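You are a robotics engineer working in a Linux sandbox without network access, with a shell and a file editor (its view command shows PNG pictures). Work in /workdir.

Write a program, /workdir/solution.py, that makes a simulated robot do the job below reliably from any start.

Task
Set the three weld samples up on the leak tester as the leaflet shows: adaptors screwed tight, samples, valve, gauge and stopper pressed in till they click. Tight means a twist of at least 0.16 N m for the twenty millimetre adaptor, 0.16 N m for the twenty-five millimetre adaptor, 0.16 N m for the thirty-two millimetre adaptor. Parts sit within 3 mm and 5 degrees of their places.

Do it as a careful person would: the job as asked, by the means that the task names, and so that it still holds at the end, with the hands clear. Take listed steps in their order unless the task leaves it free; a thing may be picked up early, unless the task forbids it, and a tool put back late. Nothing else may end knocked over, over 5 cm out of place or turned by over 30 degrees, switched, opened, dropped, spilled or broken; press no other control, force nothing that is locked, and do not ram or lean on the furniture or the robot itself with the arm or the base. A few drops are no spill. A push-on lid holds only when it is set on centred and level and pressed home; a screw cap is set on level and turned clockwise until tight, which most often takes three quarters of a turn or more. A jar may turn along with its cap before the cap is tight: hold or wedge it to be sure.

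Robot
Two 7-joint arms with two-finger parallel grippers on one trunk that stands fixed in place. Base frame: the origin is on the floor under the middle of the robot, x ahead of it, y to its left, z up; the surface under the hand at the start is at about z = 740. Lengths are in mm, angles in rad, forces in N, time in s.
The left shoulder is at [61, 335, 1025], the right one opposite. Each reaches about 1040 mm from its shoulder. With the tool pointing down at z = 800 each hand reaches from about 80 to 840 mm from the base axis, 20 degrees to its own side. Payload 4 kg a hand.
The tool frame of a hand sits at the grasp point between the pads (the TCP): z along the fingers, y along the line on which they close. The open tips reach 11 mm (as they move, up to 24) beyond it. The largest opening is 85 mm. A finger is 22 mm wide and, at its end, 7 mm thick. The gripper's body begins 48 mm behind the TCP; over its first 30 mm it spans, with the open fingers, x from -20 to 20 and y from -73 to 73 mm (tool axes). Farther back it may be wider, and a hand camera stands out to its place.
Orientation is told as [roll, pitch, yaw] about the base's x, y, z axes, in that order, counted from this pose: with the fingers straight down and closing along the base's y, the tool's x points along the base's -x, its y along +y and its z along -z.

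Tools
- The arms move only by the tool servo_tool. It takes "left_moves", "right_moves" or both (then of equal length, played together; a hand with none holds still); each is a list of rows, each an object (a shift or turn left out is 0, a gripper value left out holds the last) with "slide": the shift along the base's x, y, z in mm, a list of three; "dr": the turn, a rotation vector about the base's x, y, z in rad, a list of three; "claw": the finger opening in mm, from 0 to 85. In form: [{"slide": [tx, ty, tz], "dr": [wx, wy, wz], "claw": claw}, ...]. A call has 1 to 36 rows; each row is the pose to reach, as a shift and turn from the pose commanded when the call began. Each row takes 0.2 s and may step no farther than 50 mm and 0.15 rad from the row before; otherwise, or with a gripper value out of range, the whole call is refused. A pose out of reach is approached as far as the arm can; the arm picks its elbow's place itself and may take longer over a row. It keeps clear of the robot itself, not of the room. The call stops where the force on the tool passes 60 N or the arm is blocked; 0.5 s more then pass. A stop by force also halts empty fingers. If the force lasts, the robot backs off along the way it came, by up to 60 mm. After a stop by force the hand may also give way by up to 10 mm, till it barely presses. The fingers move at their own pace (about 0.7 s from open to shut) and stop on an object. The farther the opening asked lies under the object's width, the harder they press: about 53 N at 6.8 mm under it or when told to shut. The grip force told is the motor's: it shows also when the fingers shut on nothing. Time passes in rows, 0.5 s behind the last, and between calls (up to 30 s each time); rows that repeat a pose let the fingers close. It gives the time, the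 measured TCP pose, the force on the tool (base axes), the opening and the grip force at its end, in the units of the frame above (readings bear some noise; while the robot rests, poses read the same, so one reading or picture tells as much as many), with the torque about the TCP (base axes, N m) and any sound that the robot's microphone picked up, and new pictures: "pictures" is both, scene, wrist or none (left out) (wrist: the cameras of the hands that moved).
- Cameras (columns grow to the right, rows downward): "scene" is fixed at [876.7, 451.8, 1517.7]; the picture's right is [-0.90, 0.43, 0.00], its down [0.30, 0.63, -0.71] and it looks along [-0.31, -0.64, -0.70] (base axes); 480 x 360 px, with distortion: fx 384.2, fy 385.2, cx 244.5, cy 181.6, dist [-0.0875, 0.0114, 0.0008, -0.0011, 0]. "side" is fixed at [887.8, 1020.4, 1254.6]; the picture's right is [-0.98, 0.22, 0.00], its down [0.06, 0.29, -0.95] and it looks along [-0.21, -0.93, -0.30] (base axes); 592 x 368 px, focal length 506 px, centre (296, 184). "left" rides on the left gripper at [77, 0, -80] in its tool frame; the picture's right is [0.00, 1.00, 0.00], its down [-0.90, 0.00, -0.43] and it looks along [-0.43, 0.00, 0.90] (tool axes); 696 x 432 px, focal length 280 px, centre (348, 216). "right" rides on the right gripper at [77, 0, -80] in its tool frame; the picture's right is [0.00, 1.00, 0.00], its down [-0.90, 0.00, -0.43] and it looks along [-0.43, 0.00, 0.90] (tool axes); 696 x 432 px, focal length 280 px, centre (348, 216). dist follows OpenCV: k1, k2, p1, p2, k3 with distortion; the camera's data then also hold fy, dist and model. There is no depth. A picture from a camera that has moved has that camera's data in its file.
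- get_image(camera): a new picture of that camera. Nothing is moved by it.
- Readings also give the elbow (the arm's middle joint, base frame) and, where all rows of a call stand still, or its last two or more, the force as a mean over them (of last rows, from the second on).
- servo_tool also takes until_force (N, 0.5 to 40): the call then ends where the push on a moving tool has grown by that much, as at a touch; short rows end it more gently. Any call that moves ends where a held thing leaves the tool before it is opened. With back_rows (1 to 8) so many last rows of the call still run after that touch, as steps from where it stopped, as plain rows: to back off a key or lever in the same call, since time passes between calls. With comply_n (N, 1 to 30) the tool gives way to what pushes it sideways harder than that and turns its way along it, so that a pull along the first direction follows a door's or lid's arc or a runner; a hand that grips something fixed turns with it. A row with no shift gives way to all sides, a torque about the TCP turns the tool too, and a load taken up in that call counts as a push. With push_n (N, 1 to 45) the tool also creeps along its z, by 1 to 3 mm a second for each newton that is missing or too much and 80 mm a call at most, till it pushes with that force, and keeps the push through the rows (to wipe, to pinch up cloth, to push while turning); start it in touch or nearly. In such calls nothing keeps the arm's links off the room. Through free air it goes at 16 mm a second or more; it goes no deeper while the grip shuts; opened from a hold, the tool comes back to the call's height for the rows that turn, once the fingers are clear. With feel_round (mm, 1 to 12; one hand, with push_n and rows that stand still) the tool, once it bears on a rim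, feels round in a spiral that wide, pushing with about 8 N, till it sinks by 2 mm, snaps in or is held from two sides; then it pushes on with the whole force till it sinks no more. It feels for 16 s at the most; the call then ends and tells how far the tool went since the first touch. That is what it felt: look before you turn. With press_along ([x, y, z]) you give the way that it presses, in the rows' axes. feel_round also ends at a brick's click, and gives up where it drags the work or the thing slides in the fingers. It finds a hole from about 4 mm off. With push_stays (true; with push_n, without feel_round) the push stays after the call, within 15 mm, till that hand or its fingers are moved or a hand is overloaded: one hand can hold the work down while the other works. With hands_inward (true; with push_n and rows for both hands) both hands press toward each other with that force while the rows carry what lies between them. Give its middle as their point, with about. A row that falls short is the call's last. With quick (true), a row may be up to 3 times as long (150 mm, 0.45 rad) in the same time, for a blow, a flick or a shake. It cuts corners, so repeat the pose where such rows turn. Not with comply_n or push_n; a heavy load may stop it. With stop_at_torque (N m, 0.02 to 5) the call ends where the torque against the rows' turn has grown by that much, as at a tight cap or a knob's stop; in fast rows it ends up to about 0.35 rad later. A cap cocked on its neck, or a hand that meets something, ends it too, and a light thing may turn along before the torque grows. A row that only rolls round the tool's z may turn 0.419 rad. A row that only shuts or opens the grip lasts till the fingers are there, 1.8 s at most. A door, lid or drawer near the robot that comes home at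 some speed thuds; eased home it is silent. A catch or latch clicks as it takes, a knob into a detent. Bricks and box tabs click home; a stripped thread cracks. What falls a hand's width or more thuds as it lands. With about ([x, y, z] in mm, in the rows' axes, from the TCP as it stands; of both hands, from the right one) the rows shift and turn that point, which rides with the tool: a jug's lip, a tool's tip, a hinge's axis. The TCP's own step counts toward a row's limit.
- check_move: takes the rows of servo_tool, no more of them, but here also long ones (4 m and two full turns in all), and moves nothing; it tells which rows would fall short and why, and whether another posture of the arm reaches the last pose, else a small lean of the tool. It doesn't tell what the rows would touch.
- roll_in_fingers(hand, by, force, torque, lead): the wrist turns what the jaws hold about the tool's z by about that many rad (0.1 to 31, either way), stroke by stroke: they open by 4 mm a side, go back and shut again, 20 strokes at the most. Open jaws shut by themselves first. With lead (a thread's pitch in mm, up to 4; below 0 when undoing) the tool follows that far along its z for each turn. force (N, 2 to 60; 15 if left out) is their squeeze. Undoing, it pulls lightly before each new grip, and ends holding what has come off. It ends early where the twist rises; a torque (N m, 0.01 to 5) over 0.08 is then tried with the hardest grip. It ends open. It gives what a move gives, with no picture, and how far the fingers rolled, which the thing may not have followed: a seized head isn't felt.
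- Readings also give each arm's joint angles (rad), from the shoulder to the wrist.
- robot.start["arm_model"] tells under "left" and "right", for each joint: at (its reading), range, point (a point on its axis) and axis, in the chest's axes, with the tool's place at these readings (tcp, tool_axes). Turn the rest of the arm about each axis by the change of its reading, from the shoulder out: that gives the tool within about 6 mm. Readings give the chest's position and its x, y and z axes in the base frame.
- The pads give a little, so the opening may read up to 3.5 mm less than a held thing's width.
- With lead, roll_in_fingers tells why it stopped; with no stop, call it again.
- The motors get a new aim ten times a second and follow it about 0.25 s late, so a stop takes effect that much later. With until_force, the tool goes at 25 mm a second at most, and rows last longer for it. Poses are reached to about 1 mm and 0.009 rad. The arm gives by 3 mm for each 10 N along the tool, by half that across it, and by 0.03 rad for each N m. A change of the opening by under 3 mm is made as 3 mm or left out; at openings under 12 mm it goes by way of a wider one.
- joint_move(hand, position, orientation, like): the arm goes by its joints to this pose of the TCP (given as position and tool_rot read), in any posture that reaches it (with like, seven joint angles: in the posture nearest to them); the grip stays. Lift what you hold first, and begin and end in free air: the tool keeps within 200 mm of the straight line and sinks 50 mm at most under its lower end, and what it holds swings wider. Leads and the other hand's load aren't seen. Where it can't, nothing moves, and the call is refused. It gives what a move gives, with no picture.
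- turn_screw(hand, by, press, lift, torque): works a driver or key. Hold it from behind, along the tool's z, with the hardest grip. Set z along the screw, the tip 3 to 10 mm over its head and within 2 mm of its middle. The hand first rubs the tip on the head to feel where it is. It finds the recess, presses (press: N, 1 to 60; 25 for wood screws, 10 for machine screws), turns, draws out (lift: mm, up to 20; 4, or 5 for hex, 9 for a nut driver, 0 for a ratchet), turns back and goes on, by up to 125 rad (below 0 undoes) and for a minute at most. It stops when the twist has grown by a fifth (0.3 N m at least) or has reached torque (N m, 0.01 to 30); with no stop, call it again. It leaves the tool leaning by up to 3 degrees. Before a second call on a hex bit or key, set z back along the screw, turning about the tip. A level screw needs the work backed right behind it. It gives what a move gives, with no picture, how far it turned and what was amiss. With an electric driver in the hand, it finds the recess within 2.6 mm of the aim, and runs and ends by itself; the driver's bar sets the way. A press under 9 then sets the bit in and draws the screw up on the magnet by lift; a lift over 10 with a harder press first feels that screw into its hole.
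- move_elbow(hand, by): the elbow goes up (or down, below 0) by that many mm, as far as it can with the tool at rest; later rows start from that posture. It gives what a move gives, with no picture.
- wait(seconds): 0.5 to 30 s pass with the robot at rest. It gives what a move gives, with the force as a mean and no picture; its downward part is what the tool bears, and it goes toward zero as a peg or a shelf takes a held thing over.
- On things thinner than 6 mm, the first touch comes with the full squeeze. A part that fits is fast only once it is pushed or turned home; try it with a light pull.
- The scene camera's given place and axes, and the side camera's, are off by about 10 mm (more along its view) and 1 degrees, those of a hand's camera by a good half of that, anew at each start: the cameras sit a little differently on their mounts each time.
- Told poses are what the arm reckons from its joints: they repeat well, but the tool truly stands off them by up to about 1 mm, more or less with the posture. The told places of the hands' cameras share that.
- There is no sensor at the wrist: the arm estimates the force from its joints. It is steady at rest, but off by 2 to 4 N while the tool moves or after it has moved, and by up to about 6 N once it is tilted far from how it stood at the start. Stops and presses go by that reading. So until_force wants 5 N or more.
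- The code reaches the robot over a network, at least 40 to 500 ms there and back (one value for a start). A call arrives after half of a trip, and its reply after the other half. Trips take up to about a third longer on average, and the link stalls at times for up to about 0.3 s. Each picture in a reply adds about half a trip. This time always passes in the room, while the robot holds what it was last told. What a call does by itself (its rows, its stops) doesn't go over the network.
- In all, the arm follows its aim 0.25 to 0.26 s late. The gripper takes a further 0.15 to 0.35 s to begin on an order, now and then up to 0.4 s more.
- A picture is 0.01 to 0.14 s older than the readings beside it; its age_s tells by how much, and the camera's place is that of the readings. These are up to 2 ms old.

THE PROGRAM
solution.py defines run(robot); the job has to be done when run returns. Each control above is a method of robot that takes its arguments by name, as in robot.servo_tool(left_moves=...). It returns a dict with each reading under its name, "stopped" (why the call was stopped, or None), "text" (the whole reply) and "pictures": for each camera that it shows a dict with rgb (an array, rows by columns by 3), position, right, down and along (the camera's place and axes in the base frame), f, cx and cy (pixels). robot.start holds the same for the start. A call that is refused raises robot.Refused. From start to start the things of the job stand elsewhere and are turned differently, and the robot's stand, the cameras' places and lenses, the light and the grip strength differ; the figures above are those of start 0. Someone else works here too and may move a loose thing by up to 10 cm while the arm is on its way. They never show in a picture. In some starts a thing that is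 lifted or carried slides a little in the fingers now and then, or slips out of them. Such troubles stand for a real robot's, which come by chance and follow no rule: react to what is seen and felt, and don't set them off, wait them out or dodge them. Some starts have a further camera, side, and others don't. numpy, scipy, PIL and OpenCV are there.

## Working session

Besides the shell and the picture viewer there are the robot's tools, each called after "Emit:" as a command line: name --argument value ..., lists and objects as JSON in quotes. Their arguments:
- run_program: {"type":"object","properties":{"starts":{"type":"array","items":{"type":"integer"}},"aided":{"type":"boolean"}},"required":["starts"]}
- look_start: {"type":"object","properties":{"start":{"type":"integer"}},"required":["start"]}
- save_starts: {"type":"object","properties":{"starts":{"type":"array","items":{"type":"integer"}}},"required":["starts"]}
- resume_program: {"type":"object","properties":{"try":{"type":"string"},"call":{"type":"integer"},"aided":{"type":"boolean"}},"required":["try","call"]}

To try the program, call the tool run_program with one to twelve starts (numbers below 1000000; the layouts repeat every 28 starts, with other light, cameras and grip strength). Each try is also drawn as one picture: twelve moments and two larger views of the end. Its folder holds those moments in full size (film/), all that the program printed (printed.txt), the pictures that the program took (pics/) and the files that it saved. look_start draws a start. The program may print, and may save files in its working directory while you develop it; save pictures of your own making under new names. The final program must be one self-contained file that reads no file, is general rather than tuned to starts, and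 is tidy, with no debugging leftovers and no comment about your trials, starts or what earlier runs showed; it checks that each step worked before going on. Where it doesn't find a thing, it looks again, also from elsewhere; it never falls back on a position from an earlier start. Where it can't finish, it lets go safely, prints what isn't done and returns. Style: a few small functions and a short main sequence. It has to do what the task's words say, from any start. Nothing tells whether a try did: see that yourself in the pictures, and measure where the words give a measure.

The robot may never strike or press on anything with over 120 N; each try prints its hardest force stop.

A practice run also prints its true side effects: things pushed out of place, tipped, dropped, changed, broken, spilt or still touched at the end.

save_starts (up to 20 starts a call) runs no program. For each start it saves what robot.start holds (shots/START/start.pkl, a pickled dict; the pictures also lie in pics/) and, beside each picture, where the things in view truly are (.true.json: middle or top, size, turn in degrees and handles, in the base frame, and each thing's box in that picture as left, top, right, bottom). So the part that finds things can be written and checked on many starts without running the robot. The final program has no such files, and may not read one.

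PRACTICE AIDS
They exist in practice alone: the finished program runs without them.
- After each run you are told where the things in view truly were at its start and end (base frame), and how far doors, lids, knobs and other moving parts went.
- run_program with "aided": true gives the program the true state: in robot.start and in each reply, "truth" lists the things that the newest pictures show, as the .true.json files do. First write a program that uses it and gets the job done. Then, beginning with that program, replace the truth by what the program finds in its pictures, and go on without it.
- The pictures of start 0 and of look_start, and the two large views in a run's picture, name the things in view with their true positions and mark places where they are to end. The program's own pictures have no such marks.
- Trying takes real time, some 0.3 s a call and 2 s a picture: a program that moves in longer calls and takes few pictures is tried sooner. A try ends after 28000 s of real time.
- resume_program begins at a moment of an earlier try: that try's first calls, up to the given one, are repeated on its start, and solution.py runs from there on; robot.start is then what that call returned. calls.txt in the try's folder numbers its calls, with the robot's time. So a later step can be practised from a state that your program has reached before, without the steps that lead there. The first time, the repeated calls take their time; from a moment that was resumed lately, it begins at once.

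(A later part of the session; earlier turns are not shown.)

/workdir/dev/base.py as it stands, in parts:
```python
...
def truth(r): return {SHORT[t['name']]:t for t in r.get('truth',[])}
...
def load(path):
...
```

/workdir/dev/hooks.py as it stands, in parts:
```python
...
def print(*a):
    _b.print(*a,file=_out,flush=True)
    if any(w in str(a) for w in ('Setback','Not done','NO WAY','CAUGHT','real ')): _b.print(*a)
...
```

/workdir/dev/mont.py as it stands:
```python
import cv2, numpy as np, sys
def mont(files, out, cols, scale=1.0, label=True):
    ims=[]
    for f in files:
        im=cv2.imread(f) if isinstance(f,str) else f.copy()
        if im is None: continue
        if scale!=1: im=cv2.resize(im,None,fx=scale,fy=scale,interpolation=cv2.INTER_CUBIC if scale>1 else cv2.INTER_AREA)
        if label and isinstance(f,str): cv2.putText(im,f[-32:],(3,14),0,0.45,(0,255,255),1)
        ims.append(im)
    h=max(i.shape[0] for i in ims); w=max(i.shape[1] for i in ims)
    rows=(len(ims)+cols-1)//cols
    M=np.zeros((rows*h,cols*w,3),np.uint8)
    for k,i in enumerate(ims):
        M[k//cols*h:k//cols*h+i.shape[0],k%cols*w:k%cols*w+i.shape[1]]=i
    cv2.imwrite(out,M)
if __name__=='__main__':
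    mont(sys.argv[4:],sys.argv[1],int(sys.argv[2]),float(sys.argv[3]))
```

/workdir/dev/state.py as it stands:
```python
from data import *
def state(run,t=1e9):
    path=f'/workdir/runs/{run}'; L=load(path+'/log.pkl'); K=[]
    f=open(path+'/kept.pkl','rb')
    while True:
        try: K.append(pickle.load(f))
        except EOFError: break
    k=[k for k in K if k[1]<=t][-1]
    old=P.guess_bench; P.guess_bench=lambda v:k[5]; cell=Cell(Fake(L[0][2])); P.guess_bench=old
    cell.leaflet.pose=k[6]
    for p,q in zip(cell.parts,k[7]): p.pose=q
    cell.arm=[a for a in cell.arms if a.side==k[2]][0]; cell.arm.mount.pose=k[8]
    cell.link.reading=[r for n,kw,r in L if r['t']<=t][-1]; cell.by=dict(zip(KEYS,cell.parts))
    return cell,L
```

```bash
cd /workdir/dev; python3 tq.py 020_start17 860 1000 s32; cat tq.py; cat data.py; ls; grep -n -B12 -A6 "isn't where" ../runs/020_start24/dev.txt | cut -c1-170
```

```text
282 861.9 0 ['hand', 'by'] [281.7 298.8 958.8] j7 2.94 [ 1.6 -0.8  2. ] [-0.03 -0.05 -0.05] 85.2   [510. 576. 759.] 173.0 85
283 865.0 12 [] [ 347.2 -121.3 1019.7] j7 2.39 [-0.8  0.   0. ] [ 0.1  -0.07 -0.04] 85.2   [510. 576. 759.] 173.0 85
284 867.8 11 [] [ 405.9 -499.6 1074.9] j7 2.45 [-0.2 -0.7 -1.4] [ 0.21 -0.06 -0.17] 85.2   [510. 576. 759.] 173.0 85
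285 871.9 13 [] [437.9 588.  947.3] j7 0.81 [-1.3 -0.8  0. ] [-0.03 -0.26  0.09] 49.2   [510. 576. 759.] 173.0 85
286 874.9 12 [] [516.3 593.6 832.5] j7 -0.21 [0.  0.4 0. ] [-0.11  0.12 -0.14] 49.2   [510. 576. 759.] 173.0 85
287 875.8 1 ['pictur'] [516.3 593.7 832.7] j7 -0.21 [0.  0.4 0. ] [-0.1   0.11 -0.13] 49.2   [510. 576. 759.] 173.0 85
288 876.8 1 [] [517.1 599.  812.5] j7 -0.18 [-2.   0.5 -2.1] [-0.33 -0.32  0.05] 49.2   [510. 576. 759.] 173.0 85
289 878.9 1 ['until_'] [517.9 598.9 777.8] j7 -0.18 [-0.5  0.   0. ] [-0.09 -0.08  0.05] 49.2   [510. 576. 759.] 173.0 85
290 880.3 1 [] [517.6 598.8 777.6] j7 -0.18 [ 0.  -0.9  0. ] [0.06 0.09 0.02] 41.2   [510. 576. 759.] 175.0 85
291 881.2 1 ['pictur'] [517.6 598.7 777.6] j7 -0.18 [-0.1 -0.9 -0.1] [0.06 0.09 0.03] 41.2   [510. 576. 759.] 175.0 85
292 884.4 12 [] [476.4 521.5 990.3] j7 -1.28 [ 0.7 -0.8  0.3] [-0.02  0.11  0.07] 41.2   [471. 512. 962.] -83.0 54
293 887.5 12 [] [423.8 417.1 888.8] j7 -2.53 [ 5.6 -1.2  3.9] [-0.54 -0.18  0.73] 41.2   [420. 434. 864.] -71.0 1
294 888.3 1 ['pictur'] [423.5 417.1 889.3] j7 -2.53 [ 5.2 -1.   3.5] [-0.49 -0.17  0.69] 41.2   [419. 434. 864.] -71.0 1
295 890.5 1 ['until_'] [423.7 417.9 859.6] j7 -2.57 [5.1 1.  8.9] [-0.48 -0.05  0.66] 41.2   [419. 435. 834.] -71.0 1
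296 891.3 1 ['until_'] [423.7 417.9 859.6] j7 -2.57 [5.1 1.  8.9] [-0.48 -0.05  0.68] 41.2   [419. 435. 834.] -71.0 1
297 893.6 8 ['push_n', 'press_'] [423.8 417.7 859.5] j7 -2.57 [ 4.9  0.4 16. ] [-0.46  0.02  0.68] 41.2   [420. 434. 834.] -71.0 1
298 895.8 8 ['push_n', 'press_'] [423.6 418.  861.7] j7 -2.57 [5.3 1.8 1.6] [-0.29 -0.09  0.47] 41.2   [419. 435. 837.] -71.0 1
299 897.1 1 [] [423.3 416.6 862.8] j7 -2.57 [ 4.6 -1.3  4.4] [-0.59 -0.04  0.52] 48.8   [420. 435. 834.] -71.0 0
300 899.1 1 ['until_'] [423.2 416.7 897.4] j7 -2.53 [ 4.3 -1.4  3.2] [-0.52  0.    0.24] 48.8   [420. 435. 834.] -71.0 0
301 902.0 11 [] [430.8 417.  934.2] j7 -2.33 [ 2.6 -1.6  2.2] [-0.14  0.06  0.06] 48.8   [420. 435. 834.] -71.0 0
302 904.7 10 [] [ 486.7  424.8 1077.2] j7 -2.24 [ 0.  -0.3 -0.2] [-0.11 -0.05 -0.26] 48.8   [420. 435. 834.] -71.0 0
303 908.8 15 [] [ 465.2  427.1 1038. ] j7 -0.65 [ 0.2 -1.5  0.5] [0.08 0.08 0.02] 30.0   [420. 435. 834.] -71.0 0
304 912.4 15 [] [441.  430.1 995.1] j7 1.19 [-0.3 -0.3  1.1] [0.04 0.   0.03] 30.0   [420. 435. 834.] -71.0 0
305 916.1 15 [] [419.6 432.7 956.8] j7 2.79 [ 1.1 -0.3  0.4] [ 0.02  0.19 -0.12] 30.0   [420. 435. 834.] -71.0 0
306 916.9 1 ['pictur'] [419.6 432.7 956.8] j7 2.79 [ 1.2 -0.3  0.4] [ 0.03  0.19 -0.11] 30.0   [420. 435. 834.] -71.0 0
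307 919.2 1 ['until_'] [419.4 431.9 991.6] j7 2.81 [ 1.   0.2 -0.4] [-0.14  0.19 -0.27] 30.0   [420. 435. 834.] -71.0 0
308 922.2 12 [] [ 481.8  442.6 1076.1] j7 2.33 [-0.1 -1.  -0.2] [-0.14 -0.04 -0.1 ] 30.0   [420. 435. 834.] -71.0 0
309 926.5 14 [] [ 352.   422.1 1034.4] j7 2.03 [-0.5 -0.2 -1.5] [-0.13  0.01 -0.01] 85.2   [420. 435. 834.] -71.0 0
310 927.4 1 ['pictur'] [ 352.   422.  1034.4] j7 2.03 [-0.6 -0.3 -1.5] [-0.13  0.    0.  ] 85.2   [420. 435. 834.] -71.0 0
311 931.5 15 [] [ 540.8  242.1 1048.5] j7 -0.46 [ 1.  -1.4  1.5] [0.   0.17 0.11] 85.2   [420. 435. 834.] -71.0 0
312 932.3 1 ['pictur'] [ 540.8  242.1 1048.4] j7 -0.46 [ 1.  -1.4  1.3] [0.01 0.18 0.13] 85.2   [420. 435. 834.] -71.0 0
313 936.5 16 [] [ 385.2  668.7 1008.8] j7 1.31 [-0.3 -0.1 -1.1] [-0.04 -0.12 -0.25] 85.2   [420. 435. 834.] -71.0 0
314 937.3 1 ['pictur'] [ 385.4  668.3 1009.1] j7 1.30 [-0.3 -0.6 -1.2] [-0.05 -0.06 -0.22] 85.2   [420. 435. 834.] -71.0 0
315 941.1 15 [] [317.  846.1 977.3] j7 0.12 [ 0.5 -1.1  0.7] [ 0.04  0.21 -0.2 ] 85.2   [420. 435. 834.] -71.0 0
316 942.0 1 ['pictur'] [317.  846.  977.6] j7 0.12 [ 0.5 -1.1  0.7] [ 0.04  0.21 -0.19] 85.2   [420. 435. 834.] -71.0 0
317 944.0 0 ['hand', 'by'] [317.  846.  976.9] j7 -0.02 [ 0.5 -1.4 -0.6] [0.16 0.17 0.08] 85.2   [420. 435. 834.] -71.0 0
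318 948.7 20 [] [131.4 768.5 977.9] j7 -1.67 [ 0.7 -0.7 -0.4] [ 0.13  0.14 -0.01] 85.2   [420. 435. 834.] -71.0 0
319 949.5 1 ['pictur'] [131.5 768.5 977.9] j7 -1.67 [ 0.7 -0.7 -0.4] [0.13 0.13 0.  ] 85.2   [420. 435. 834.] -71.0 0
320 951.3 0 ['hand', 'by'] [131.8 768.5 977.6] j7 -1.83 [-0.8 -1.  -0.1] [ 0.13 -0.05 -0.18] 85.2   [420. 435. 834.] -71.0 0
321 954.2 11 [] [ 278.7  583.6 1048.5] j7 -2.28 [-0.2 -1.  -0.6] [-0.07  0.16 -0.06] 85.2   [420. 435. 834.] -71.0 0
322 955.0 1 ['pictur'] [ 278.6  583.7 1048.5] j7 -2.28 [-0.2 -0.9 -0.7] [-0.09  0.14 -0.08] 85.2   [420. 435. 834.] -71.0 0
323 971.3 16 [] [418.1 435.3 916.2] j7 -1.56 [ 0.4 -0.6  0.5] [ 0.    0.19 -0.08] 49.2   [420. 435. 834.] -71.0 0
324 972.2 1 ['pictur'] [418.4 434.8 916.1] j7 -1.57 [ 1.1 -0.4  1. ] [-0.04  0.3   0.05] 49.2   [420. 435. 834.] -71.0 0
325 973.2 1 [] [418.9 435.  896.2] j7 -1.57 [ 0.8 -1.3 -0.5] [0.07 0.09 0.  ] 49.2   [420. 435. 834.] -71.0 0
326 975.2 1 ['until_'] [418.5 434.9 861.2] j7 -1.57 [ 0.3 -0.3  0. ] [0.07 0.   0.06] 49.2   [420. 435. 834.] -71.0 0
327 976.7 1 [] [418.5 434.9 861.7] j7 -1.57 [ 0.1 -0.6  0.4] [ 0.   -0.07 -0.02] 40.8   [419. 435. 835.] -71.0 1
328 978.9 8 ['push_n', 'press_'] [419.4 435.3 861.4] j7 -1.57 [-1.4 -1.1 15.2] [-0.14  0.18 -0.08] 40.8   [420. 435. 834.] -72.0 1
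329 981.2 8 ['push_n', 'press_'] [418.6 435.1 861.5] j7 -1.57 [ 0.  -0.7  2.6] [0.04 0.18 0.09] 40.8   [419. 435. 835.] -71.0 1
330 982.4 1 [] [418.5 435.  860.3] j7 -1.57 [ 0.  -0.7 -0.4] [0.09 0.02 0.05] 49.6   [420. 435. 834.] -72.0 0
331 984.5 1 ['until_'] [418.5 435.3 895.9] j7 -1.56 [-0.7 -0.9 -0.1] [ 0.08 -0.09 -0.19] 49.6   [420. 435. 834.] -72.0 0
332 987.6 12 [] [ 480.6  445.2 1077. ] j7 -1.56 [ 0.2 -0.8 -0.1] [-0.1  -0.05 -0.25] 49.6   [420. 435. 834.] -72.0 0
333 991.3 13 [] [418.2 435.6 955.8] j7 -2.62 [-0.2 -0.5  0.1] [0.11 0.03 0.06] 30.4   [420. 435. 834.] -72.0 0
334 992.1 1 ['pictur'] [418.4 435.6 955.9] j7 -2.62 [-0.2 -0.5  0.2] [0.12 0.03 0.06] 30.4   [420. 435. 834.] -72.0 0
335 993.1 1 [] [418.2 435.3 936.4] j7 -2.62 [ 1.3 -0.6  0.5] [-0.12 -0.01 -0.09] 30.4   [420. 435. 834.] -72.0 0
336 995.5 1 ['until_'] [418.9 435.5 902.8] j7 -2.60 [ 0.4 -0.6  1. ] [0.05 0.1  0.04] 30.4 row 1   [420. 435. 834.] -72.0 0
337 997.8 8 ['push_n', 'press_'] [419.6 435.7 901.4] j7 -2.59 [-4.7 -2.4 29.7] [ 0.01  0.1  -0.07] 29.6  snap [420. 435. 833.] -72.0 0
338 998.7 1 [] [417.6 434.4 912.2] j7 -2.62 [ 0.9 -0.5 -0.2] [-0.04  0.11 -0.37] 30.4 row 1   [420. 435. 833.] -72.0 0
from data import *
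L=load('/workdir/runs/'+sys.argv[1]+'/log.pkl'); lo,hi=(float(x) for x in sys.argv[2:4]); key=sys.argv[4]
for k,(n,kw,r) in enumerate(L):
    h='left' if 'left_moves' in kw or kw.get('hand')=='left' else 'right'
    t=truth(r).get(key,{})
    if lo<=r['t']<=hi: print(k,r['t'],len(kw.get(h+'_moves',[])),[a[:6] for a in kw if 'moves' not in a],np.array(r[h+'_position']),'j7 %.2f'%r[h+'_joint angles'][6],np.array(r[h+'_force']),np.array(r[h+'_torque']),r[h+'_finger_gap'],(r['stopped'] or '')[11:17],r.get('heard',''),np.array(t.get('centre',[])),t.get('yaw',''),t.get('tilt',''))
import sys,glob,pickle,time,types,os; sys.path.insert(0,'/workdir/dev')
import numpy as np, cv2
from base import load, truth, SHORT
from mont import mont
import prog as P
from prog import *
np.set_printoptions(precision=2,suppress=True,linewidth=170)
KEYS='s32 s25 s20 a32 a25 a20 val gau sto'.split()
class Fake:
    class Refused(Exception): pass
    def __init__(s,start): s.start=start; s.next=None
    def servo_tool(s,**k): return s.next
def open_cell(path,bench=None):
    """cell + all views of a logged run"""
    L=load(path+'/log.pkl'); robot=Fake(L[0][2])
    if bench is not None: old=P.guess_bench; P.guess_bench=lambda v:bench
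    cell=Cell(robot)
    if bench is not None: P.guess_bench=old
    views=[]; T={}
    for k,(n,kw,r) in enumerate(L):
        if 'truth' in r: T={**truth(r),**T}
        if k:
            for arm in cell.arms:
                if arm.side in r.get('pictures',{}):
                    robot.next=r; v=cell.photo(arm); v.k=k; v.truth=truth(r); v.tool=arm.pose; v.gap=arm.gap; views.append(v)
    cell.by=dict(zip(KEYS,cell.parts))
    return cell,views,T,L
def survey_path(s): return sorted(glob.glob(f'/workdir/runs/01[0-4]_start{s}'))[-1]
def draw(v,things,others=[],scale=1,img=None,found=0):
    im=cv2.resize(v.rgb[...,::-1].copy(),None,fx=scale,fy=scale,interpolation=cv2.INTER_CUBIC) if img is None else img
    for t in things:
        if t.pose is None: continue
        pts,n,f,m,w=find_edges(v,t,others+[s for o in things if o is not t for s in o.solids],found or 2)
        for p,q,mm in zip(v.project(carry(t.pose,pts)),f,m):
            x,y=np.round((p+.5)*scale-.5).astype(int); im[y,x]=(255,0,255)
            if scale>2: cv2.circle(im,(x,y),1,(255,0,255),-1)
            if found and mm>0.2:
                x,y=np.round((q+.5)*scale-.5).astype(int); cv2.circle(im,(x,y),1 if scale>2 else 0,(0,255,255),-1)
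    return im
def crop(v,im,point,size,scale):
    p=(v.project(np.array(point,float))+.5)*scale-.5
    return cv2.getRectSubPix(im,(size*scale,size*scale),(float(round(p[0])),float(round(p[1]))))
PAL=np.array([[0,255,0],[255,60,0],[0,0,255],[255,255,255],[255,0,255],[0,200,255],[40,60,80]])
def classes(v): return np.clip(np.tensordot(np.dstack(v.colours)/255,PAL,1),0,255).astype(np.uint8)
all.sh
ba.py
base.py
bed.py
bed_out.txt
bench0.pkl
build.sh
cells
cells_old
data.py
ed.py
exp.py
fin.py
hooks.py
joints.py
kept.py
known.txt
lay.py
m.png
m2.png
mk_exp.py
mont.py
moves.py
nopark12.pkl
nopark15.pkl
nopark16.pkl
nopark18.pkl
nopark2.pkl
nopark25.pkl
nopark26.pkl
nopark7.pkl
o0.txt
o1.txt
prog.py
src_v1
src_v2
src_v3
state.py
strip.py
t1.py
t10.py
t11.py
t12.py
t13.py
t14.py
t15.py
t16.py
t17.py
t18.py
t18v.py
t19.py
t2.py
t20.py
t21.py
t22.py
t23.py
t24.py
t25.py
t26.py
t27.py
t28.py
t29.py
t3.py
t30.py
t31.py
t32.py
t33.py
t34.py
t4.py
t5.py
t6.py
t7.py
t8.py
t9.py
top.py
tq.py
246-  found 20 mm sample 0.55 [470.49 466.88 829.84]
247-  found valve 0.37 [531.02 438.89 754.64]
248-  found gauge 0.42 [341.26 248.45 755.24]
249-  found stopper 0.48 [411.43  58.84 759.84]
250-1233 fit_part 20 mm sample left 29 0.0 [0. 0.]
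251-  again 0.21 0.0
252-  descend 1253.2 [ 0.05 -0.02 -0.05] F [-0.8 -1.8  0. ] T 0.05 gap 37.4 0.0  
253-  push 15 1256.6 [470.6 466.9 870.5] F [-2.9 -2.2 15.1] T 0.09 gap 29.2 46.7  
254-  push 2 1258.7 [470.6 466.9 870.6] F [-0.4 -1.5  2. ] T -0.01 gap 29.2 46.5  
255-  seated 1258.7 [ 0.15 -0.02 -0.05] F [-0.4 -1.5  2. ] T -0.01 gap 29.2 46.5  
256-1265 press_part 20 mm sample left 18.0 0.0 [0. 0.]
257-  again 0.11 0.0
258:Setback at 1275 s: the 20 mm sample isn't where it was
259-calibrated left 6 0.54
260-  seen 25 mm adaptor 0.46 [-0.17  0.32 -0.11]
261-  seen 32 mm adaptor 0.47 [ 0.06  0.24 -0.46]
262-  seen 20 mm adaptor 0.44 [-0.26  0.28 -0.19]
263-  seen 25 mm sample 0.46 [-0.61 -0.46 -0.3 ]
264-  seen 32 mm sample 0.49 [ 0.22  0.42 -0.57]
```

```bash
cd /workdir/dev; grep -n -B10 -A6 "twist -0.67" ../runs/020_start11/dev.txt | cut -c1-170; python3 tq.py 020_start11 270 330 a20
```

```text
21-  turn 4.20 19.1 154.5 [-0.42 -0.45 -0.63] F [ 0.5 -1.   0.6] T -0.37 gap 46.0 46.7  (left hand): the torque grew by  
22-   twist 0.13 0.72 -0.04 
23-162 fit_part 20 mm adaptor left 34 0.2 [0. 0.]
24-  again 0.37 0.4
25-  descend 171.2 [-0.28 -0.29 -0.53] F [-0.2  1.   1. ] T 0.03 gap 41.7 0.0  
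26-  in hand 0.33 0.35 [-0.27  0.56  0.02] -1.5
27-  in hand 0.38 0.39 [0.8  0.68 0.46] -0.6
28-  descend 186.8 [-0.23  0.31  5.37] F [-0.4  0.2  0.5] T -0.07 gap 33.5 39.6 (left hand): the force on the too 
29-  descend 187.9 [-0.23  0.31  5.37] F [0.  0.2 0.5] T -0.05 gap 33.5 39.2 (left hand): the force on the too 
30-  turn 2.82 2.8 198.1 [-1.33 -0.09  4.47] F [-0.4 -1.2 -1. ] T 0.13 gap 33.1 39.3  (left hand): the torque grew by  
31:   twist -0.67 0.78 0.08 
32-205 clear_part 25 mm adaptor left 39 3.0 [60. 60.]
33-  again 0.54 0.8
34-  descend 215.3 [0.72 0.54 0.33] F [1.3 0.5 1. ] T 0.01 gap 46.8 0.1  
35-  in hand 0.44 0.46 [ 0.64  0.46 -0.29] 0.0
36-  in hand 0.41 0.45 [-2.3  -0.35  0.38] 1.9
37-  descend 224.9 [-0.03 -0.99  4.93] F [ 1.1  0.9 -1.1] T 0.01 gap 37.4 36.5 (left hand): the force on the too 
97 277.1 36 [] [633.6  38.6 808.1] j7 -2.72 [0.7 1.  0. ] [-0.25  0.11 -0.01] 48.0   [697. 102. 795.] 95.0 0
98 279.4 1 [] [633.5  38.  808.8] j7 -2.72 [-0.6 -0.9  1.9] [-0.19  0.11 -0.03] 38.6   [697. 102. 795.] 95.0 0
99 287.6 36 ['stop_a'] [633.3  39.1 807.4] j7 1.75 [-3.9 -0.2  2.7] [ 0.   -0.1   0.11] 38.6   [697. 102. 795.] 95.0 0
100 289.3 1 [] [633.4  39.2 807.3] j7 1.75 [ 0.2 -0.2  0.1] [ 0.03 -0.08  0.04] 47.2   [697. 102. 795.] 95.0 0
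101 297.2 36 [] [633.9  38.8 806.3] j7 -2.72 [ 0.   0.5 -0.1] [-0.23 -0.16 -0.03] 47.2   [697. 102. 795.] 95.0 0
102 298.6 1 [] [633.5  38.  806.5] j7 -2.72 [-1.  -2.2 -0.4] [-0.17 -0.12  0.01] 38.6   [697. 102. 795.] 95.0 0
103 307.2 36 ['stop_a'] [633.3  39.2 805. ] j7 1.76 [-3.1  0.5  0.7] [-0.18 -0.25 -0.06] 38.6   [697. 102. 795.] 95.0 0
104 308.4 1 [] [634.3  38.9 804.8] j7 1.76 [-0.4  0.1  0.8] [-0.11 -0.28 -0.12] 48.0   [697. 102. 795.] 95.0 0
105 316.2 36 [] [633.8  38.7 804.9] j7 -2.71 [-0.2  0.   0.9] [-0.21 -0.27 -0.05] 48.0   [697. 102. 795.] 95.0 0
106 318.1 1 [] [633.2  38.1 805. ] j7 -2.71 [-1.2 -2.4  0.5] [-0.2  -0.26  0.01] 38.6   [697. 102. 795.] 95.0 0
107 325.9 36 ['stop_a'] [632.8  39.  804. ] j7 1.03 [-0.2 -0.2  1.7] [-0.1   0.24 -0.24] 38.6 row 32  [697. 102. 795.] 95.0 0
108 326.7 1 [] [632.8  39.  804. ] j7 1.07 [ 0.3 -0.8  1.4] [-0.1   0.23  0.32] 38.6   [697. 102. 795.] 95.0 0
109 328.2 1 [] [632.8  39.  804. ] j7 1.12 [1.6 0.9 1.4] [-0.09  0.21  0.77] 38.6   [697. 102. 795.] 95.0 0
```

```bash
cd /workdir/dev; grep -h "seen .*adaptor" ../runs/020_*/dev.txt ../runs/019_*/dev.txt | python3 -c "
import sys,re,numpy as np
v=np.array([[float(x) for x in re.findall(r'-?\d+\.\d*',l)] for l in sys.stdin]); print(len(v)); print(np.percentile(v,[0,1,5,50,95,99,100],axis=0).round(2)); print(np.sort(v[:,3])[-14:])"
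grep -h "seen " ../runs/020_*/dev.txt ../runs/019_*/dev.txt | grep -v adaptor| python3 -c "
import sys,re,numpy as np
L=list(sys.stdin)
for k in ('sample','valve','gauge','stopper'):
  v=np.array([[float(x) for x in re.findall(r'-?\d+\.\d*',l)] for l in L if k in l]); print(k,len(v)); print(np.percentile(v,[0,5,50,95,100],axis=0).round(2))"; grep -n "seen 20 mm adaptor" ../runs/020_start11/dev.txt; cat ../runs/020_start11/printed.txt | tail -30
```

```text
518
[[ 0.23 -1.24 -1.48 -1.19]
 [ 0.25 -0.85 -0.73 -0.87]
 [ 0.28 -0.47 -0.5  -0.55]
 [ 0.4  -0.06  0.02  0.05]
 [ 0.48  0.42  0.44  0.78]
 [ 0.5   0.64  0.73  3.7 ]
 [ 0.58  0.85  1.15  4.6 ]]
[3.43 3.43 3.54 3.62 3.66 3.67 3.67 3.68 3.71 3.76 3.8  4.06 4.32 4.6 ]
sample 236
[[ 0.34 -1.27 -0.99 -1.52]
 [ 0.4  -0.64 -0.69 -1.1 ]
 [ 0.5  -0.02 -0.02 -0.38]
 [ 0.62  0.51  0.43  0.86]
 [ 0.68  1.2   0.66  1.51]]
valve 16
[[ 0.03 -0.52 -0.72 -2.58]
 [ 0.3  -0.37 -0.7  -2.46]
 [ 0.5   0.29 -0.23 -1.81]
 [ 0.55  1.15  0.19 -0.76]
 [ 0.56  1.56  0.73 -0.07]]
gauge 25
[[ 0.19 -1.43 -0.92 -1.01]
 [ 0.2  -1.16 -0.63 -0.98]
 [ 0.23 -0.08 -0.08 -0.54]
 [ 0.28  0.44  0.55 -0.19]
 [ 0.28  0.52  0.69  0.  ]]
stopper 16
[[ 0.34 -0.92 -0.78 -1.23]
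 [ 0.35 -0.83 -0.7  -1.12]
 [ 0.42 -0.08 -0.21 -0.72]
 [ 0.48  0.6   0.46 -0.14]
 [ 0.5   0.91  0.6   0.01]]
54:  seen 20 mm adaptor 0.35 [0.38 0.37 3.71]
68:  seen 20 mm adaptor 0.4 [ 0.09 -0.1   4.6 ]
82:  seen 20 mm adaptor 0.38 [0.33 0.06 2.81]
96:  seen 20 mm adaptor 0.39 [ 0.04 -0.3   4.06]
110:  seen 20 mm adaptor 0.37 [0.13 0.11 3.54]
143:  seen 20 mm adaptor 0.4 [0.1  0.09 4.32]
157:  seen 20 mm adaptor 0.37 [-0.04 -0.32  2.87]
186:  seen 20 mm adaptor 0.36 [ 0.23 -0.02  3.43]
208:  seen 20 mm adaptor 0.35 [0.69 0.4  3.3 ]
230:  seen 20 mm adaptor 0.37 [-0.13 -0.17  3.76]
252:  seen 20 mm adaptor 0.37 [0.62 0.27 3.43]
274:  seen 20 mm adaptor 0.37 [-0.2  -0.13  3.8 ]
296:  seen 20 mm adaptor 0.37 [0.64 0.44 3.66]
318:  seen 20 mm adaptor 0.37 [-0.14 -0.24  3.67]
341:  seen 20 mm adaptor 0.34 [0.79 0.43 3.42]
364:  seen 20 mm adaptor 0.38 [-0.08 -0.12  3.67]
387:  seen 20 mm adaptor 0.37 [0.48 0.31 3.62]
410:  seen 20 mm adaptor 0.36 [-0.14 -0.15  3.68]
433:  seen 20 mm adaptor 0.36 [0.65 0.35 3.39]
456:  seen 20 mm adaptor 0.36 [ 0.54 -1.48  2.49]
Setback at 762 s: the left hand fell short: stopped in row 1 (left hand): the held thing left the tool; the commanded pose is now the measured one
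Setback at 955 s: the left hand fell short: None
Setback at 1048 s: the left hand fell short: None
Setback at 1139 s: the left hand fell short: None
Setback at 1247 s: the left hand fell short: stopped in row 1 (left hand): the held thing left the tool; the commanded pose is now the measured one
Setback at 1337 s: the left hand fell short: stopped in row 1 (left hand): the held thing left the tool; the commanded pose is now the measured one
Setback at 1437 s: the left hand fell short: stopped in row 1 (left hand): the held thing left the tool; the commanded pose is now the measured one
Setback at 1522 s: the left hand fell short: stopped in row 1 (left hand): the held thing left the tool; the commanded pose is now the measured one
Setback at 1627 s: the left hand fell short: None
Setback at 1718 s: the left hand fell short: stopped in row 1 (left hand): the held thing left the tool; the commanded pose is now the measured one
Setback at 1818 s: the left hand fell short: None
Setback at 1904 s: the left hand fell short: None
Setback at 2006 s: the left hand fell short: None
Setback at 2090 s: the left hand fell short: None
Setback at 2180 s: the left hand fell short: None
Not done: 32 mm sample, 25 mm sample, 20 mm sample, valve, gauge, stopper
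real 1922 cpu 321 21:52:41
```

```bash
cd /workdir/dev; python3 tq.py 020_start11 178 206 a20;  python3 tq.py 020_start11 140 160 a32; sed -n 330,470p ../runs/020_start11/dev.txt | grep -v "seen\|found" | cut -c1-170 | head -60
```

```text
57 180.7 15 [] [668.  112.5 839.3] j7 -0.18 [-0.8  0.3 -1.2] [-0.16 -0.25 -0.06] 33.5   [668. 113. 825.] 168.0 0
58 184.1 14 [] [697.7 101.9 827.8] j7 -1.66 [ 0.8 -0.1 -0.2] [-0.13  0.06 -0.02] 33.5   [698. 102. 814.] -104.0 0
59 184.8 1 ['pictur'] [697.1 102.4 827.6] j7 -1.66 [ 0.6  0.2 -0.6] [-0.15  0.06 -0.04] 33.5   [697. 103. 814.] -104.0 0
60 186.8 1 ['until_'] [696.6 102.6 809.7] j7 -1.65 [-0.4  0.2  0.5] [-0.09  0.01 -0.07] 33.5 row 1   [697. 102. 796.] -104.0 0
61 187.9 1 ['until_'] [696.6 102.6 809.7] j7 -1.65 [0.  0.2 0.5] [-0.13  0.02 -0.05] 33.5 row 1   [697. 102. 796.] -104.0 0
62 190.3 9 [] [697.6 101.6 809.5] j7 -2.78 [-2.1 -1.7 -0.6] [-0.21 -0.03 -0.71] 33.1   [697. 102. 796.] -101.0 0
63 191.1 1 [] [697.6 101.5 809.5] j7 -2.78 [-2.2 -1.8 -0.2] [-0.18 -0.07 -0.67] 33.1   [697. 102. 796.] -101.0 0
64 198.1 36 ['stop_a'] [695.5 102.2 808.8] j7 -0.12 [-0.4 -1.2 -1. ] [-0.13 -0.16  0.13] 33.1 row 22  [697. 102. 795.] 98.0 0
65 198.9 1 [] [695.5 102.3 808.7] j7 -0.07 [-0.2 -0.4 -0.5] [-0.22 -0.14  0.11] 33.1   [697. 102. 795.] 95.0 0
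66 200.1 1 [] [695.5 102.3 808.8] j7 -0.07 [0.  0.4 0. ] [-0.18 -0.2   0.08] 42.9   [697. 102. 795.] 95.0 0
67 202.1 1 ['until_'] [695.4 102.5 844.2] j7 -0.08 [ 0.5 -0.9  0.5] [ 0.15 -0.06  0.06] 42.9   [697. 102. 795.] 95.0 0
68 205.1 12 [] [ 469.7  179.3 1077. ] j7 0.02 [ 1.6 -0.9  0. ] [-0.14 -0.02 -0.16] 42.9   [697. 102. 795.] 95.0 0
42 145.7 36 [] [570.  -25.8 803.1] j7 -2.74 [ 0.  -0.1  0.3] [0.08 0.   0.14] 55.0   [569. -25. 791.] -94.0 0
43 147.5 1 [] [569.7 -25.7 803.3] j7 -2.74 [-3.1 -0.9  1.2] [ 0.08 -0.01  0.13] 46.0   [569. -25. 791.] -94.0 0
44 154.5 36 ['stop_a'] [569.  -25.3 802.1] j7 0.99 [ 0.5 -1.   0.6] [-0.04  0.12 -0.37] 46.0 row 32  [569. -25. 790.] 41.0 0
45 155.3 1 [] [569.  -25.3 802.1] j7 1.02 [ 0.3 -0.3 -0.1] [-0.14  0.14  0.27] 46.0   [569. -25. 790.] 38.0 0
46 156.1 1 [] [569.1 -25.  802.1] j7 1.07 [ 0.  -0.4 -0.3] [-0.08  0.22  0.85] 46.0   [569. -25. 790.] 37.0 0
47 157.3 1 [] [568.7 -25.8 802.4] j7 1.09 [ 0.2 -0.1 -0.3] [-0.05  0.14 -0.04] 55.0   [569. -25. 790.] 37.0 0
48 159.3 1 ['until_'] [569.2 -25.7 837.9] j7 1.09 [ 1.2 -0.8 -0.4] [ 0.1   0.19 -0.07] 55.0   [569. -25. 790.] 37.0 0
  seated 1603.9 [ 0.66 -0.32  0.02] F [ 1.3 -2.3  3. ] T -0.1 gap 33.9 38.8  
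1610 press_part 25 mm sample left 23.0 0.0 [0. 0.]
  again 0.49 0.0
  descend 1623.0 [ 0.26 -1.22  1.55] F [ 3.3 -1.3  1.3] T -0.03 gap 22.6 0.1  
  descend 1623.8 [ 0.26 -1.02  1.55] F [ 3.4 -1.4  1.9] T -0.03 gap 22.6 0.0  
  push 30 1626.0 [634.5  37.2 908.9] F [-0.5 -0.6 30.4] T 0.0 gap 23.8 3.3  
  pressed 1626.0 [ 1.06 -1.32  0.85] F [-0.5 -0.6 30.4] T 0.0 gap 23.8 3.3  
Setback at 1627 s: the left hand fell short: None
calibrated left 6 0.57
1665 fit_part 25 mm sample left 34 0.0 [0. 0.]
  again 0.53 0.0
  descend 1685.8 [ 0.28 -0.07  0.23] F [ 0.3 -0.6  0.7] T -0.12 gap 42.5 0.1  
  push 15 1689.2 [633.6  38.3 881.2] F [-2.   1.1 15. ] T -0.13 gap 33.5 38.8  
  push 2 1691.4 [633.7  38.3 881.3] F [ 0.5 -1.   3. ] T -0.14 gap 33.5 38.9  
  seated 1691.4 [ 0.58 -0.37  0.13] F [ 0.5 -1.   3. ] T -0.14 gap 33.5 38.9  
1698 press_part 25 mm sample left 23.0 0.0 [0. 0.]
  again 0.47 0.0
  descend 1712.4 [0.48 0.33 1.66] F [ 1.8 -0.6  1.1] T -0.15 gap 23.8 0.1 (left hand): the force on the too 
  descend 1713.2 [0.48 0.73 1.36] F [ 2.3 -0.4  3.3] T -0.14 gap 23.8 0.1  
  push 30 1716.5 [634.1  37.3 909.1] F [-2.   1.4 28.1] T -0.12 gap 22.2 3.3  
  pressed 1716.5 [ 0.98 -1.37  1.06] F [-2.   1.4 28.1] T -0.12 gap 22.2 3.3  
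Setback at 1718 s: the left hand fell short: stopped in row 1 (left hand): the held thing left the tool; the commanded pose is now the measured one
calibrated left 6 0.61
1769 fit_part 25 mm sample left 34 0.0 [0. 0.]
  again 0.4 0.0
  descend 1792.5 [-0.43 -0.04 -0.15] F [ 1.4 -1.2  1. ] T -0.09 gap 41.7 0.1  
  push 15 1796.2 [633.5  38.1 869. ] F [-1.2  0.2 14.3] T -0.08 gap 33.9 39.3  
  push 2 1798.3 [633.5  38.1 869.2] F [ 1.4 -1.1  1.3] T -0.04 gap 33.9 38.9  
  seated 1798.3 [-0.03 -0.34  0.05] F [ 1.4 -1.1  1.3] T -0.04 gap 33.9 38.9  
1804 press_part 25 mm sample left 23.0 0.0 [0. 0.]
  again 0.53 0.0
  descend 1814.5 [ 0.77 -0.14  1.58] F [-0.1 -0.9  3. ] T 0.04 gap 23.0 0.5  
  descend 1815.3 [0.87 0.06 1.48] F [ 0.  -1.   2.9] T 0.05 gap 23.0 0.1  
  push 30 1817.5 [635.3  37.7 908.8] F [-4.5  0.7 30. ] T 0.06 gap 24.2 3.6  
  pressed 1817.5 [ 1.77 -0.74  0.78] F [-4.5  0.7 30. ] T 0.06 gap 24.2 3.6  
Setback at 1818 s: the left hand fell short: None
calibrated left 6 0.57
1855 fit_part 25 mm sample left 34 0.0 [0. 0.]
  again 0.5 0.0
  descend 1879.6 [ 0.07 -0.11 -0.04] F [ 2.2 -0.7  1. ] T -0.03 gap 42.5 0.1  
  push 15 1883.2 [633.7  38.3 881. ] F [ 0.1  0.9 13.7] T -0.06 gap 33.9 43.5  
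  push 2 1885.4 [633.2  38.7 881.1] F [ 1.8 -0.2  3.1] T -0.06 gap 33.9 44.2  
  seated 1885.4 [-0.13 -0.01 -0.04] F [ 1.8 -0.2  3.1] T -0.06 gap 33.9 44.2  
1892 press_part 25 mm sample left 23.0 0.0 [0. 0.]
  again 0.39 0.0
  descend 1900.4 [ 0.07 -0.51  1.68] F [ 0.1 -1.3  3.4] T -0.07 gap 22.6 0.2  
  descend 1901.2 [ 0.47 -0.11  1.68] F [ 0.  -1.8  4. ] T -0.05 gap 22.6 0.1  
  push 30 1903.4 [634.7  37.5 909.1] F [-4.3  0.4 30.2] T -0.07 gap 23.0 2.7  
  pressed 1903.4 [ 1.37 -1.21  1.08] F [-4.3  0.4 30.2] T -0.07 gap 23.0 2.7  
Setback at 1904 s: the left hand fell short: None
calibrated left 6 0.59
1955 fit_part 25 mm sample left 34 0.0 [0. 0.]
  again 0.49 0.0
  descend 1978.3 [-0.22 -0.55 -0.02] F [ 2.  -1.6  0.6] T -0.14 gap 41.7 0.0  
  push 15 1981.7 [633.5  37.8 881.2] F [-2.2  0.8 15.2] T -0.15 gap 33.9 39.4  
  push 2 1983.9 [633.3  37.8 881.3] F [ 2.2 -1.7  2.5] T -0.11 gap 33.9 38.7  
  seated 1983.9 [-0.12 -0.65  0.18] F [ 2.2 -1.7  2.5] T -0.11 gap 33.9 38.7  
1990 press_part 25 mm sample left 23.0 0.0 [0. 0.]
  again 0.45 0.0
  descend 2001.9 [ 0.48 -0.55  1.71] F [ 1.3 -1.4  2.6] T -0.04 gap 22.6 0.4  
```

```bash
cd /workdir/dev; cat > t35.py <<'E'
from data import *
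for run in sorted(glob.glob('/workdir/runs/019_*')+glob.glob('/workdir/runs/020_*')):
    L=load(run+'/log.pkl')
    for k,(n,kw,r) in enumerate(L):
        if 'stop_at_torque' in kw and k>3:
            h='left' if 'left_moves' in kw else 'right'
            if L[k-3][2][h+'_finger_gap']-r[h+'_finger_gap']<3 and abs(L[k-2][2][h+'_finger_gap']-r[h+'_finger_gap'])<3:
                p=np.array(r[h+'_position']); T=truth(r)
                key=min([q for q in ('a20','a25','a32') if q in T],key=lambda q:norm(np.array(T[q]['centre'])[:2]-p[:2]))
                g=lambda j:(L[j][2][h+'_joint angles'][6],L[j][2][h+'_torque'][2],truth(L[j][2]).get(key,{}).get('yaw'),truth(L[j][2]).get(key,{}).get('centre',[0,0,0])[2])
                print(run[-11:],key,*['| %5.2f T%5.2f %s %s'%g(j) for j in (k-3,k-2,k)], (r['stopped'] or '')[11:17])
E
python3 t35.py
```

```text
/019_start0 a25 | -1.02 T-0.01 -119.0 796.0 |  2.80 T-0.37 -116.0 796.0 | -1.51 T 0.08 -45.0 794.0 
/019_start0 a20 |  0.29 T 0.17 -75.0 796.0 |  2.75 T-0.04 -71.0 796.0 | -1.97 T 0.07 -1.0 794.0 
/019_start0 a32 |  0.02 T 0.13 -36.0 796.0 |  2.82 T-0.67 -33.0 796.0 | -1.25 T 0.15 39.0 794.0 
/019_start1 a25 | -2.22 T-0.02 123.0 796.0 |  2.26 T 0.03 52.0 796.0 | -2.21 T 0.02 123.0 794.0 
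/019_start1 a32 |  2.55 T-0.06 -36.0 796.0 |  2.78 T-0.53 -33.0 796.0 | -1.38 T 0.10 38.0 794.0 
/019_start1 a20 |  0.70 T-0.03 3.0 796.0 |  1.90 T-0.18 3.0 796.0 | -1.70 T 0.02 154.0 795.0 
019_start10 a32 |  0.69 T-0.03 -131.0 796.0 | -2.82 T-0.34 -128.0 796.0 |  1.65 T-0.06 -57.0 794.0 
019_start10 a20 |  2.77 T 0.00 -23.0 796.0 | -1.20 T-0.37 -21.0 796.0 |  2.75 T 0.09 50.0 794.0 
019_start10 a25 |  0.26 T 0.11 168.0 796.0 |  2.76 T-0.46 171.0 796.0 | -1.69 T 0.06 -117.0 794.0 
019_start13 a25 |  1.34 T-0.07 -173.0 796.0 | -2.81 T-0.23 -170.0 796.0 |  1.43 T-0.20 -98.0 794.0 
019_start13 a32 |  0.23 T 0.04 -28.0 796.0 | -2.79 T-0.56 -25.0 796.0 |  1.47 T 0.04 47.0 794.0 
019_start13 a20 | -2.20 T-0.14 121.0 796.0 | -2.83 T-0.78 124.0 796.0 |  1.37 T 0.18 -165.0 794.0 
019_start16 a25 | -2.23 T 0.06 -24.0 796.0 | -2.74 T-0.48 -21.0 796.0 |  1.52 T 0.06 50.0 794.0 
019_start16 a32 | -0.41 T-0.06 157.0 796.0 | -2.73 T-0.28 161.0 796.0 |  1.48 T 0.11 -128.0 794.0 
019_start16 a20 | -1.30 T 0.08 -139.0 796.0 | -2.74 T-0.57 -137.0 796.0 |  1.36 T-0.14 -65.0 794.0 
019_start25 a25 |  1.98 T 0.07 -42.0 796.0 | -2.61 T-0.48 -39.0 796.0 |  1.96 T 0.04 33.0 794.0 
019_start25 a32 |  2.22 T 0.08 -150.0 796.0 | -1.87 T-0.43 -147.0 796.0 |  2.20 T 0.10 -75.0 794.0 
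019_start25 a20 | -0.25 T 0.05 -154.0 796.0 | -1.93 T-0.32 -151.0 796.0 |  1.94 T 0.12 -16.0 794.0 
/019_start3 a25 | -2.01 T-0.09 -120.0 796.0 | -2.78 T-0.44 -120.0 796.0 |  1.74 T 0.05 -49.0 794.0 
/019_start3 a32 |  2.04 T 0.10 -151.0 796.0 | -2.37 T-0.62 -148.0 796.0 |  2.03 T-0.07 -75.0 794.0 
/019_start3 a20 | -1.26 T 0.12 39.0 796.0 | -2.77 T-0.45 42.0 796.0 |  2.13 T 0.02 113.0 794.0 
/019_start6 a25 | -2.66 T-0.04 -60.0 796.0 |  1.52 T-0.64 -57.0 796.0 | -2.65 T 0.05 15.0 794.0 
/019_start6 a32 | -2.29 T 0.00 -86.0 796.0 |  1.96 T 0.03 -155.0 796.0 | -2.30 T 0.07 -84.0 794.0 
/019_start6 a20 |  2.76 T 0.09 119.0 796.0 |  2.88 T-0.67 121.0 796.0 | -1.52 T 0.05 -168.0 794.0 
/020_start1 a25 |  1.49 T-0.01 171.0 796.0 |  2.75 T-0.88 174.0 796.0 | -1.61 T-0.10 -108.0 794.0 
/020_start1 a32 |  1.03 T-0.07 -74.0 796.0 |  2.79 T-0.55 -71.0 796.0 | -1.29 T 0.00 4.0 794.0 
/020_start1 a20 | -1.96 T-0.01 46.0 796.0 | -1.23 T 0.01 49.0 796.0 | -2.68 T 0.09 -54.0 795.0 
020_start11 a32 | -1.81 T 0.06 38.0 796.0 | -2.75 T-1.17 40.0 796.0 |  1.65 T-0.09 116.0 794.0 
020_start11 a20 | -1.65 T-0.05 -104.0 796.0 | -2.78 T-0.71 -101.0 796.0 | -0.12 T 0.13 98.0 795.0 row 22
020_start11 a25 | -1.25 T-0.03 106.0 796.0 | -2.72 T-0.44 109.0 796.0 |  1.76 T-0.01 -176.0 794.0 
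020_start17 a25 |  0.27 T 0.16 44.0 796.0 | -2.76 T-0.67 47.0 796.0 |  1.00 T-0.05 123.0 794.0 
020_start17 a32 |  0.55 T 0.08 179.0 796.0 | -1.47 T-0.31 -177.0 796.0 |  1.14 T-0.06 -103.0 794.0 
020_start17 a20 |  2.22 T 0.20 14.0 796.0 | -1.87 T-0.28 17.0 796.0 |  2.20 T 0.07 91.0 794.0 
020_start19 a25 |  0.78 T 0.18 -139.0 796.0 | -2.83 T-0.43 -135.0 796.0 |  1.21 T 0.08 -60.0 794.0 
020_start19 a32 |  0.55 T 0.18 12.0 796.0 | -2.74 T-0.88 15.0 796.0 |  1.26 T 0.13 90.0 794.0 
020_start19 a20 | -1.23 T 0.04 -86.0 796.0 | -2.81 T-0.61 -83.0 796.0 |  1.31 T-0.02 -8.0 794.0 
/020_start2 a25 |  1.99 T 0.10 24.0 796.0 |  2.78 T-0.86 28.0 796.0 | -1.64 T 0.03 104.0 794.0 
/020_start2 a32 | -1.49 T 0.10 -92.0 796.0 |  2.36 T-0.15 -89.0 796.0 | -1.46 T-0.03 -14.0 794.0 
/020_start2 a20 | -1.37 T 0.16 -147.0 796.0 |  2.78 T-0.05 -24.0 799.0 | -1.89 T 0.06 51.0 795.0 
020_start24 a25 | -0.24 T 0.16 40.0 796.0 | -2.81 T-0.35 43.0 796.0 |  0.93 T 0.14 119.0 794.0 
020_start24 a32 | -2.05 T 0.12 -96.0 796.0 | -2.81 T 0.09 -20.0 796.0 | -1.33 T 0.06 -161.0 795.0 
020_start24 a20 |  1.94 T 0.17 22.0 796.0 |  0.64 T 0.17 122.0 796.0 |  2.85 T 0.12 -58.0 795.0 
/020_start4 a25 |  0.14 T 0.02 106.0 796.0 |  2.74 T-0.07 109.0 796.0 | -1.70 T 0.05 -177.0 794.0 
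/020_start4 a32 |  1.16 T 0.09 27.0 796.0 |  2.79 T-0.10 30.0 796.0 | -1.25 T 0.11 101.0 794.0 
/020_start4 a20 | -1.74 T 0.04 -90.0 796.0 | -0.96 T-0.54 -87.0 796.0 | -2.81 T-0.03 157.0 795.0 
/020_start5 a25 | -0.30 T-0.02 -44.0 796.0 | -2.72 T-0.43 -41.0 796.0 |  1.74 T-0.05 33.0 794.0 
/020_start5 a32 |  2.13 T 0.12 176.0 796.0 | -2.21 T-1.15 179.0 796.0 |  2.15 T 0.09 -106.0 794.0 
/020_start5 a20 | -1.34 T-0.14 -157.0 796.0 | -2.83 T-0.28 -153.0 796.0 |  1.79 T-0.09 -78.0 794.0 
```

```bash
cd /workdir/dev; python3 tq.py 020_start17 425 500 s32 | cut -c1-150; cat > t36.py <<'E'
from state import *
cell,L=state('020_start17',482)
for n,kw,r in L:
    if 436<r['t']<490: print(r['t'],n,np.array(r['left_joint angles']))
a=cell.arms[0]; print(a.low,a.high)
E
python3 t36.py
```

```text
127 429.9 17 [] [457.6 603.9 862.4] j7 -2.03 [ 1.1 -0.3  0.9] [-0.17  0.24  0.1 ] 0.0   [472. 576. 759.] -163.0 85
128 430.7 1 ['pictur'] [457.5 604.1 862.7] j7 -2.03 [ 1.  -0.3  0.9] [-0.17  0.24  0.1 ] 0.0   [472. 576. 759.] -163.0 85
129 431.8 1 [] [457.4 604.  842.1] j7 -2.01 [ 0.8  0.2 -0.3] [-0.27  0.22  0.04] 0.0   [472. 576. 759.] -163.0 85
130 434.0 1 ['until_'] [457.2 604.3 804.3] j7 -2.00 [0.3 0.5 0.9] [-0.19  0.1   0.16] 0.0   [472. 577. 759.] -167.0 86
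131 435.2 3 ['push_n', 'press_'] [457.8 606.1 803.6] j7 -2.00 [-1.   2.1  5.8] [-0.23 -0.08  0.15] 0.0   [472. 577. 760.] -179.0 89
132 438.5 13 ['push_n', 'press_'] [492.9 603.6 781.1] j7 -2.06 [-0.5 -0.2  0.9] [-0.12  0.18  0.01] 0.0   [511. 576. 759.] 170.0 85
133 439.3 1 [] [493.4 602.4 801.8] j7 -2.07 [ 0.5 -0.2 -0.8] [-0.06  0.08 -0.15] 0.0   [510. 576. 759.] 173.0 85
134 441.4 1 ['until_'] [493.5 602.1 836.6] j7 -2.09 [-0.6 -0.8 -0.9] [-0.11 -0.03 -0.21] 0.0   [510. 576. 759.] 173.0 85
135 444.4 12 [] [ 432.7  557.8 1077.2] j7 -1.76 [ 0.8 -0.5  0.2] [ 0.03  0.2  -0.18] 0.0   [510. 576. 759.] 173.0 85
136 446.5 0 ['hand', 'by'] [ 432.9  557.7 1076.8] j7 -1.98 [ 1.1 -0.7  0.3] [-0.08  0.31 -0.04] 0.0   [510. 576. 759.] 173.0 85
137 450.5 11 [] [ 354.1  256.3 1053.2] j7 -2.50 [2.7 0.  1.9] [-0.19  0.4   0.09] 84.8   [510. 576. 759.] 173.0 85
138 451.4 1 ['pictur'] [ 354.1  256.3 1053.2] j7 -2.50 [ 2.5 -0.3  2.3] [-0.16  0.29 -0.02] 84.8   [510. 576. 759.] 173.0 85
139 454.3 11 [] [ 511.3  184.9 1034. ] j7 -1.87 [ 2.1 -1.   2. ] [-0.29  0.35 -0.01] 84.8   [510. 576. 759.] 173.0 85
140 455.2 1 ['pictur'] [ 511.2  185.  1034.1] j7 -1.87 [ 2.1 -1.   2. ] [-0.28  0.35 -0.01] 84.8   [510. 576. 759.] 173.0 85
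141 460.8 19 [] [ 366.4  599.4 1030.5] j7 1.37 [1.  0.  0.4] [-0.14  0.23 -0.05] 84.8   [510. 576. 759.] 173.0 85
142 461.6 1 ['pictur'] [ 366.3  599.1 1030.6] j7 1.37 [-0.1  0.1 -0.1] [-0.14  0.11 -0.06] 84.8   [510. 576. 759.] 173.0 85
143 464.9 0 ['hand', 'by'] [ 366.3  599.4 1030.7] j7 2.11 [ 0.   0.  -1.1] [-0.09 -0.01 -0.15] 84.8   [510. 576. 759.] 173.0 85
144 466.2 0 ['hand', 'by'] [ 366.1  599.4 1030.6] j7 2.11 [ 0.   0.  -1.1] [-0.08  0.   -0.16] 84.8   [510. 576. 759.] 173.0 85
145 467.4 0 ['hand', 'by'] [ 366.1  599.4 1030.6] j7 2.11 [ 0.   0.  -1.1] [-0.09  0.   -0.16] 84.8   [510. 576. 759.] 173.0 85
146 481.9 0 ['hand', 'by'] [ 366.1  599.4 1030.6] j7 2.11 [ 0.1  0.  -1.2] [-0.09  0.   -0.17] 84.8   [510. 576. 759.] 173.0 85
147 486.7 18 [] [ 421.5  575.8 1075.8] j7 1.88 [ 0.1 -0.6  0.7] [ 0.01  0.04 -0.07] 84.8   [510. 576. 759.] 173.0 85
148 488.0 0 ['hand', 'by'] [ 421.3  575.9 1076.2] j7 1.96 [ 0.9 -0.5 -0.6] [-0.2   0.3  -0.09] 84.8   [510. 576. 759.] 173.0 85
149 489.0 0 ['hand', 'by'] [ 421.2  575.9 1076. ] j7 1.96 [ 0.9 -0.5 -0.6] [-0.2  0.3 -0.1] 84.8   [510. 576. 759.] 173.0 85
150 493.0 15 [] [275.3 113.1 985. ] j7 1.27 [ 1.3 -1.2  1.9] [-0.1   0.31  0.08] 84.8   [510. 576. 759.] 173.0 85
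151 493.8 1 ['pictur'] [275.4 113.4 985.1] j7 1.27 [ 1.3 -1.3  1.9] [-0.1   0.31  0.07] 84.8   [510. 576. 759.] 173.0 85
152 495.7 0 ['hand', 'by'] [275.5 113.5 985.2] j7 1.01 [ 1.8 -1.3  2.1] [-0.04  0.3   0.07] 84.8   [510. 576. 759.] 173.0 85
153 499.2 12 [] [ 504.6  323.3 1057. ] j7 2.43 [-1.2 -0.7 -0.9] [-0.14 -0.16  0.18] 84.8   [510. 576. 759.] 173.0 85
438.5 servo_tool [-0.04  1.03  0.93  1.47 -0.73  1.16 -2.06]
439.3 servo_tool [-0.04  1.    0.94  1.46 -0.71  1.2  -2.07]
441.4 servo_tool [-0.02  0.95  0.97  1.43 -0.67  1.26 -2.09]
444.4 servo_tool [ 0.12  0.4   1.02  1.43 -0.34  1.5  -1.76]
446.5 move_elbow [-0.26  0.3   0.41  1.41 -0.12  1.45 -1.98]
450.5 servo_tool [ 0.53  0.25 -0.04  1.67  0.32  1.62 -2.5 ]
451.4 servo_tool [ 0.53  0.25 -0.04  1.66  0.32  1.62 -2.5 ]
454.3 servo_tool [ 0.59  0.61 -0.16  1.29  0.66  1.66 -1.87]
455.2 servo_tool [ 0.59  0.61 -0.16  1.29  0.66  1.66 -1.87]
460.8 servo_tool [ 1.03 -0.8   1.68  1.78  0.07  1.08  1.37]
461.6 servo_tool [ 1.03 -0.8   1.68  1.79  0.07  1.07  1.37]
464.9 move_elbow [ 1.61 -0.36  2.83  1.77 -0.63  1.32  2.11]
466.2 move_elbow [ 1.61 -0.36  2.83  1.77 -0.63  1.32  2.11]
467.4 move_elbow [ 1.61 -0.36  2.83  1.77 -0.63  1.32  2.11]
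481.9 move_elbow [ 1.61 -0.36  2.83  1.77 -0.63  1.32  2.11]
486.7 servo_tool [ 1.93 -0.38  2.29  1.42  0.29  1.46  1.88]
488.0 move_elbow [ 2.04 -0.34  2.49  1.42  0.21  1.45  1.96]
489.0 move_elbow [ 2.04 -0.34  2.49  1.42  0.21  1.45  1.96]
[-2.95 -0.2  -2.15  0.23 -2.75  0.13 -2.85] [2.95 2.1  2.15 2.43 2.75 1.98 2.85]
```

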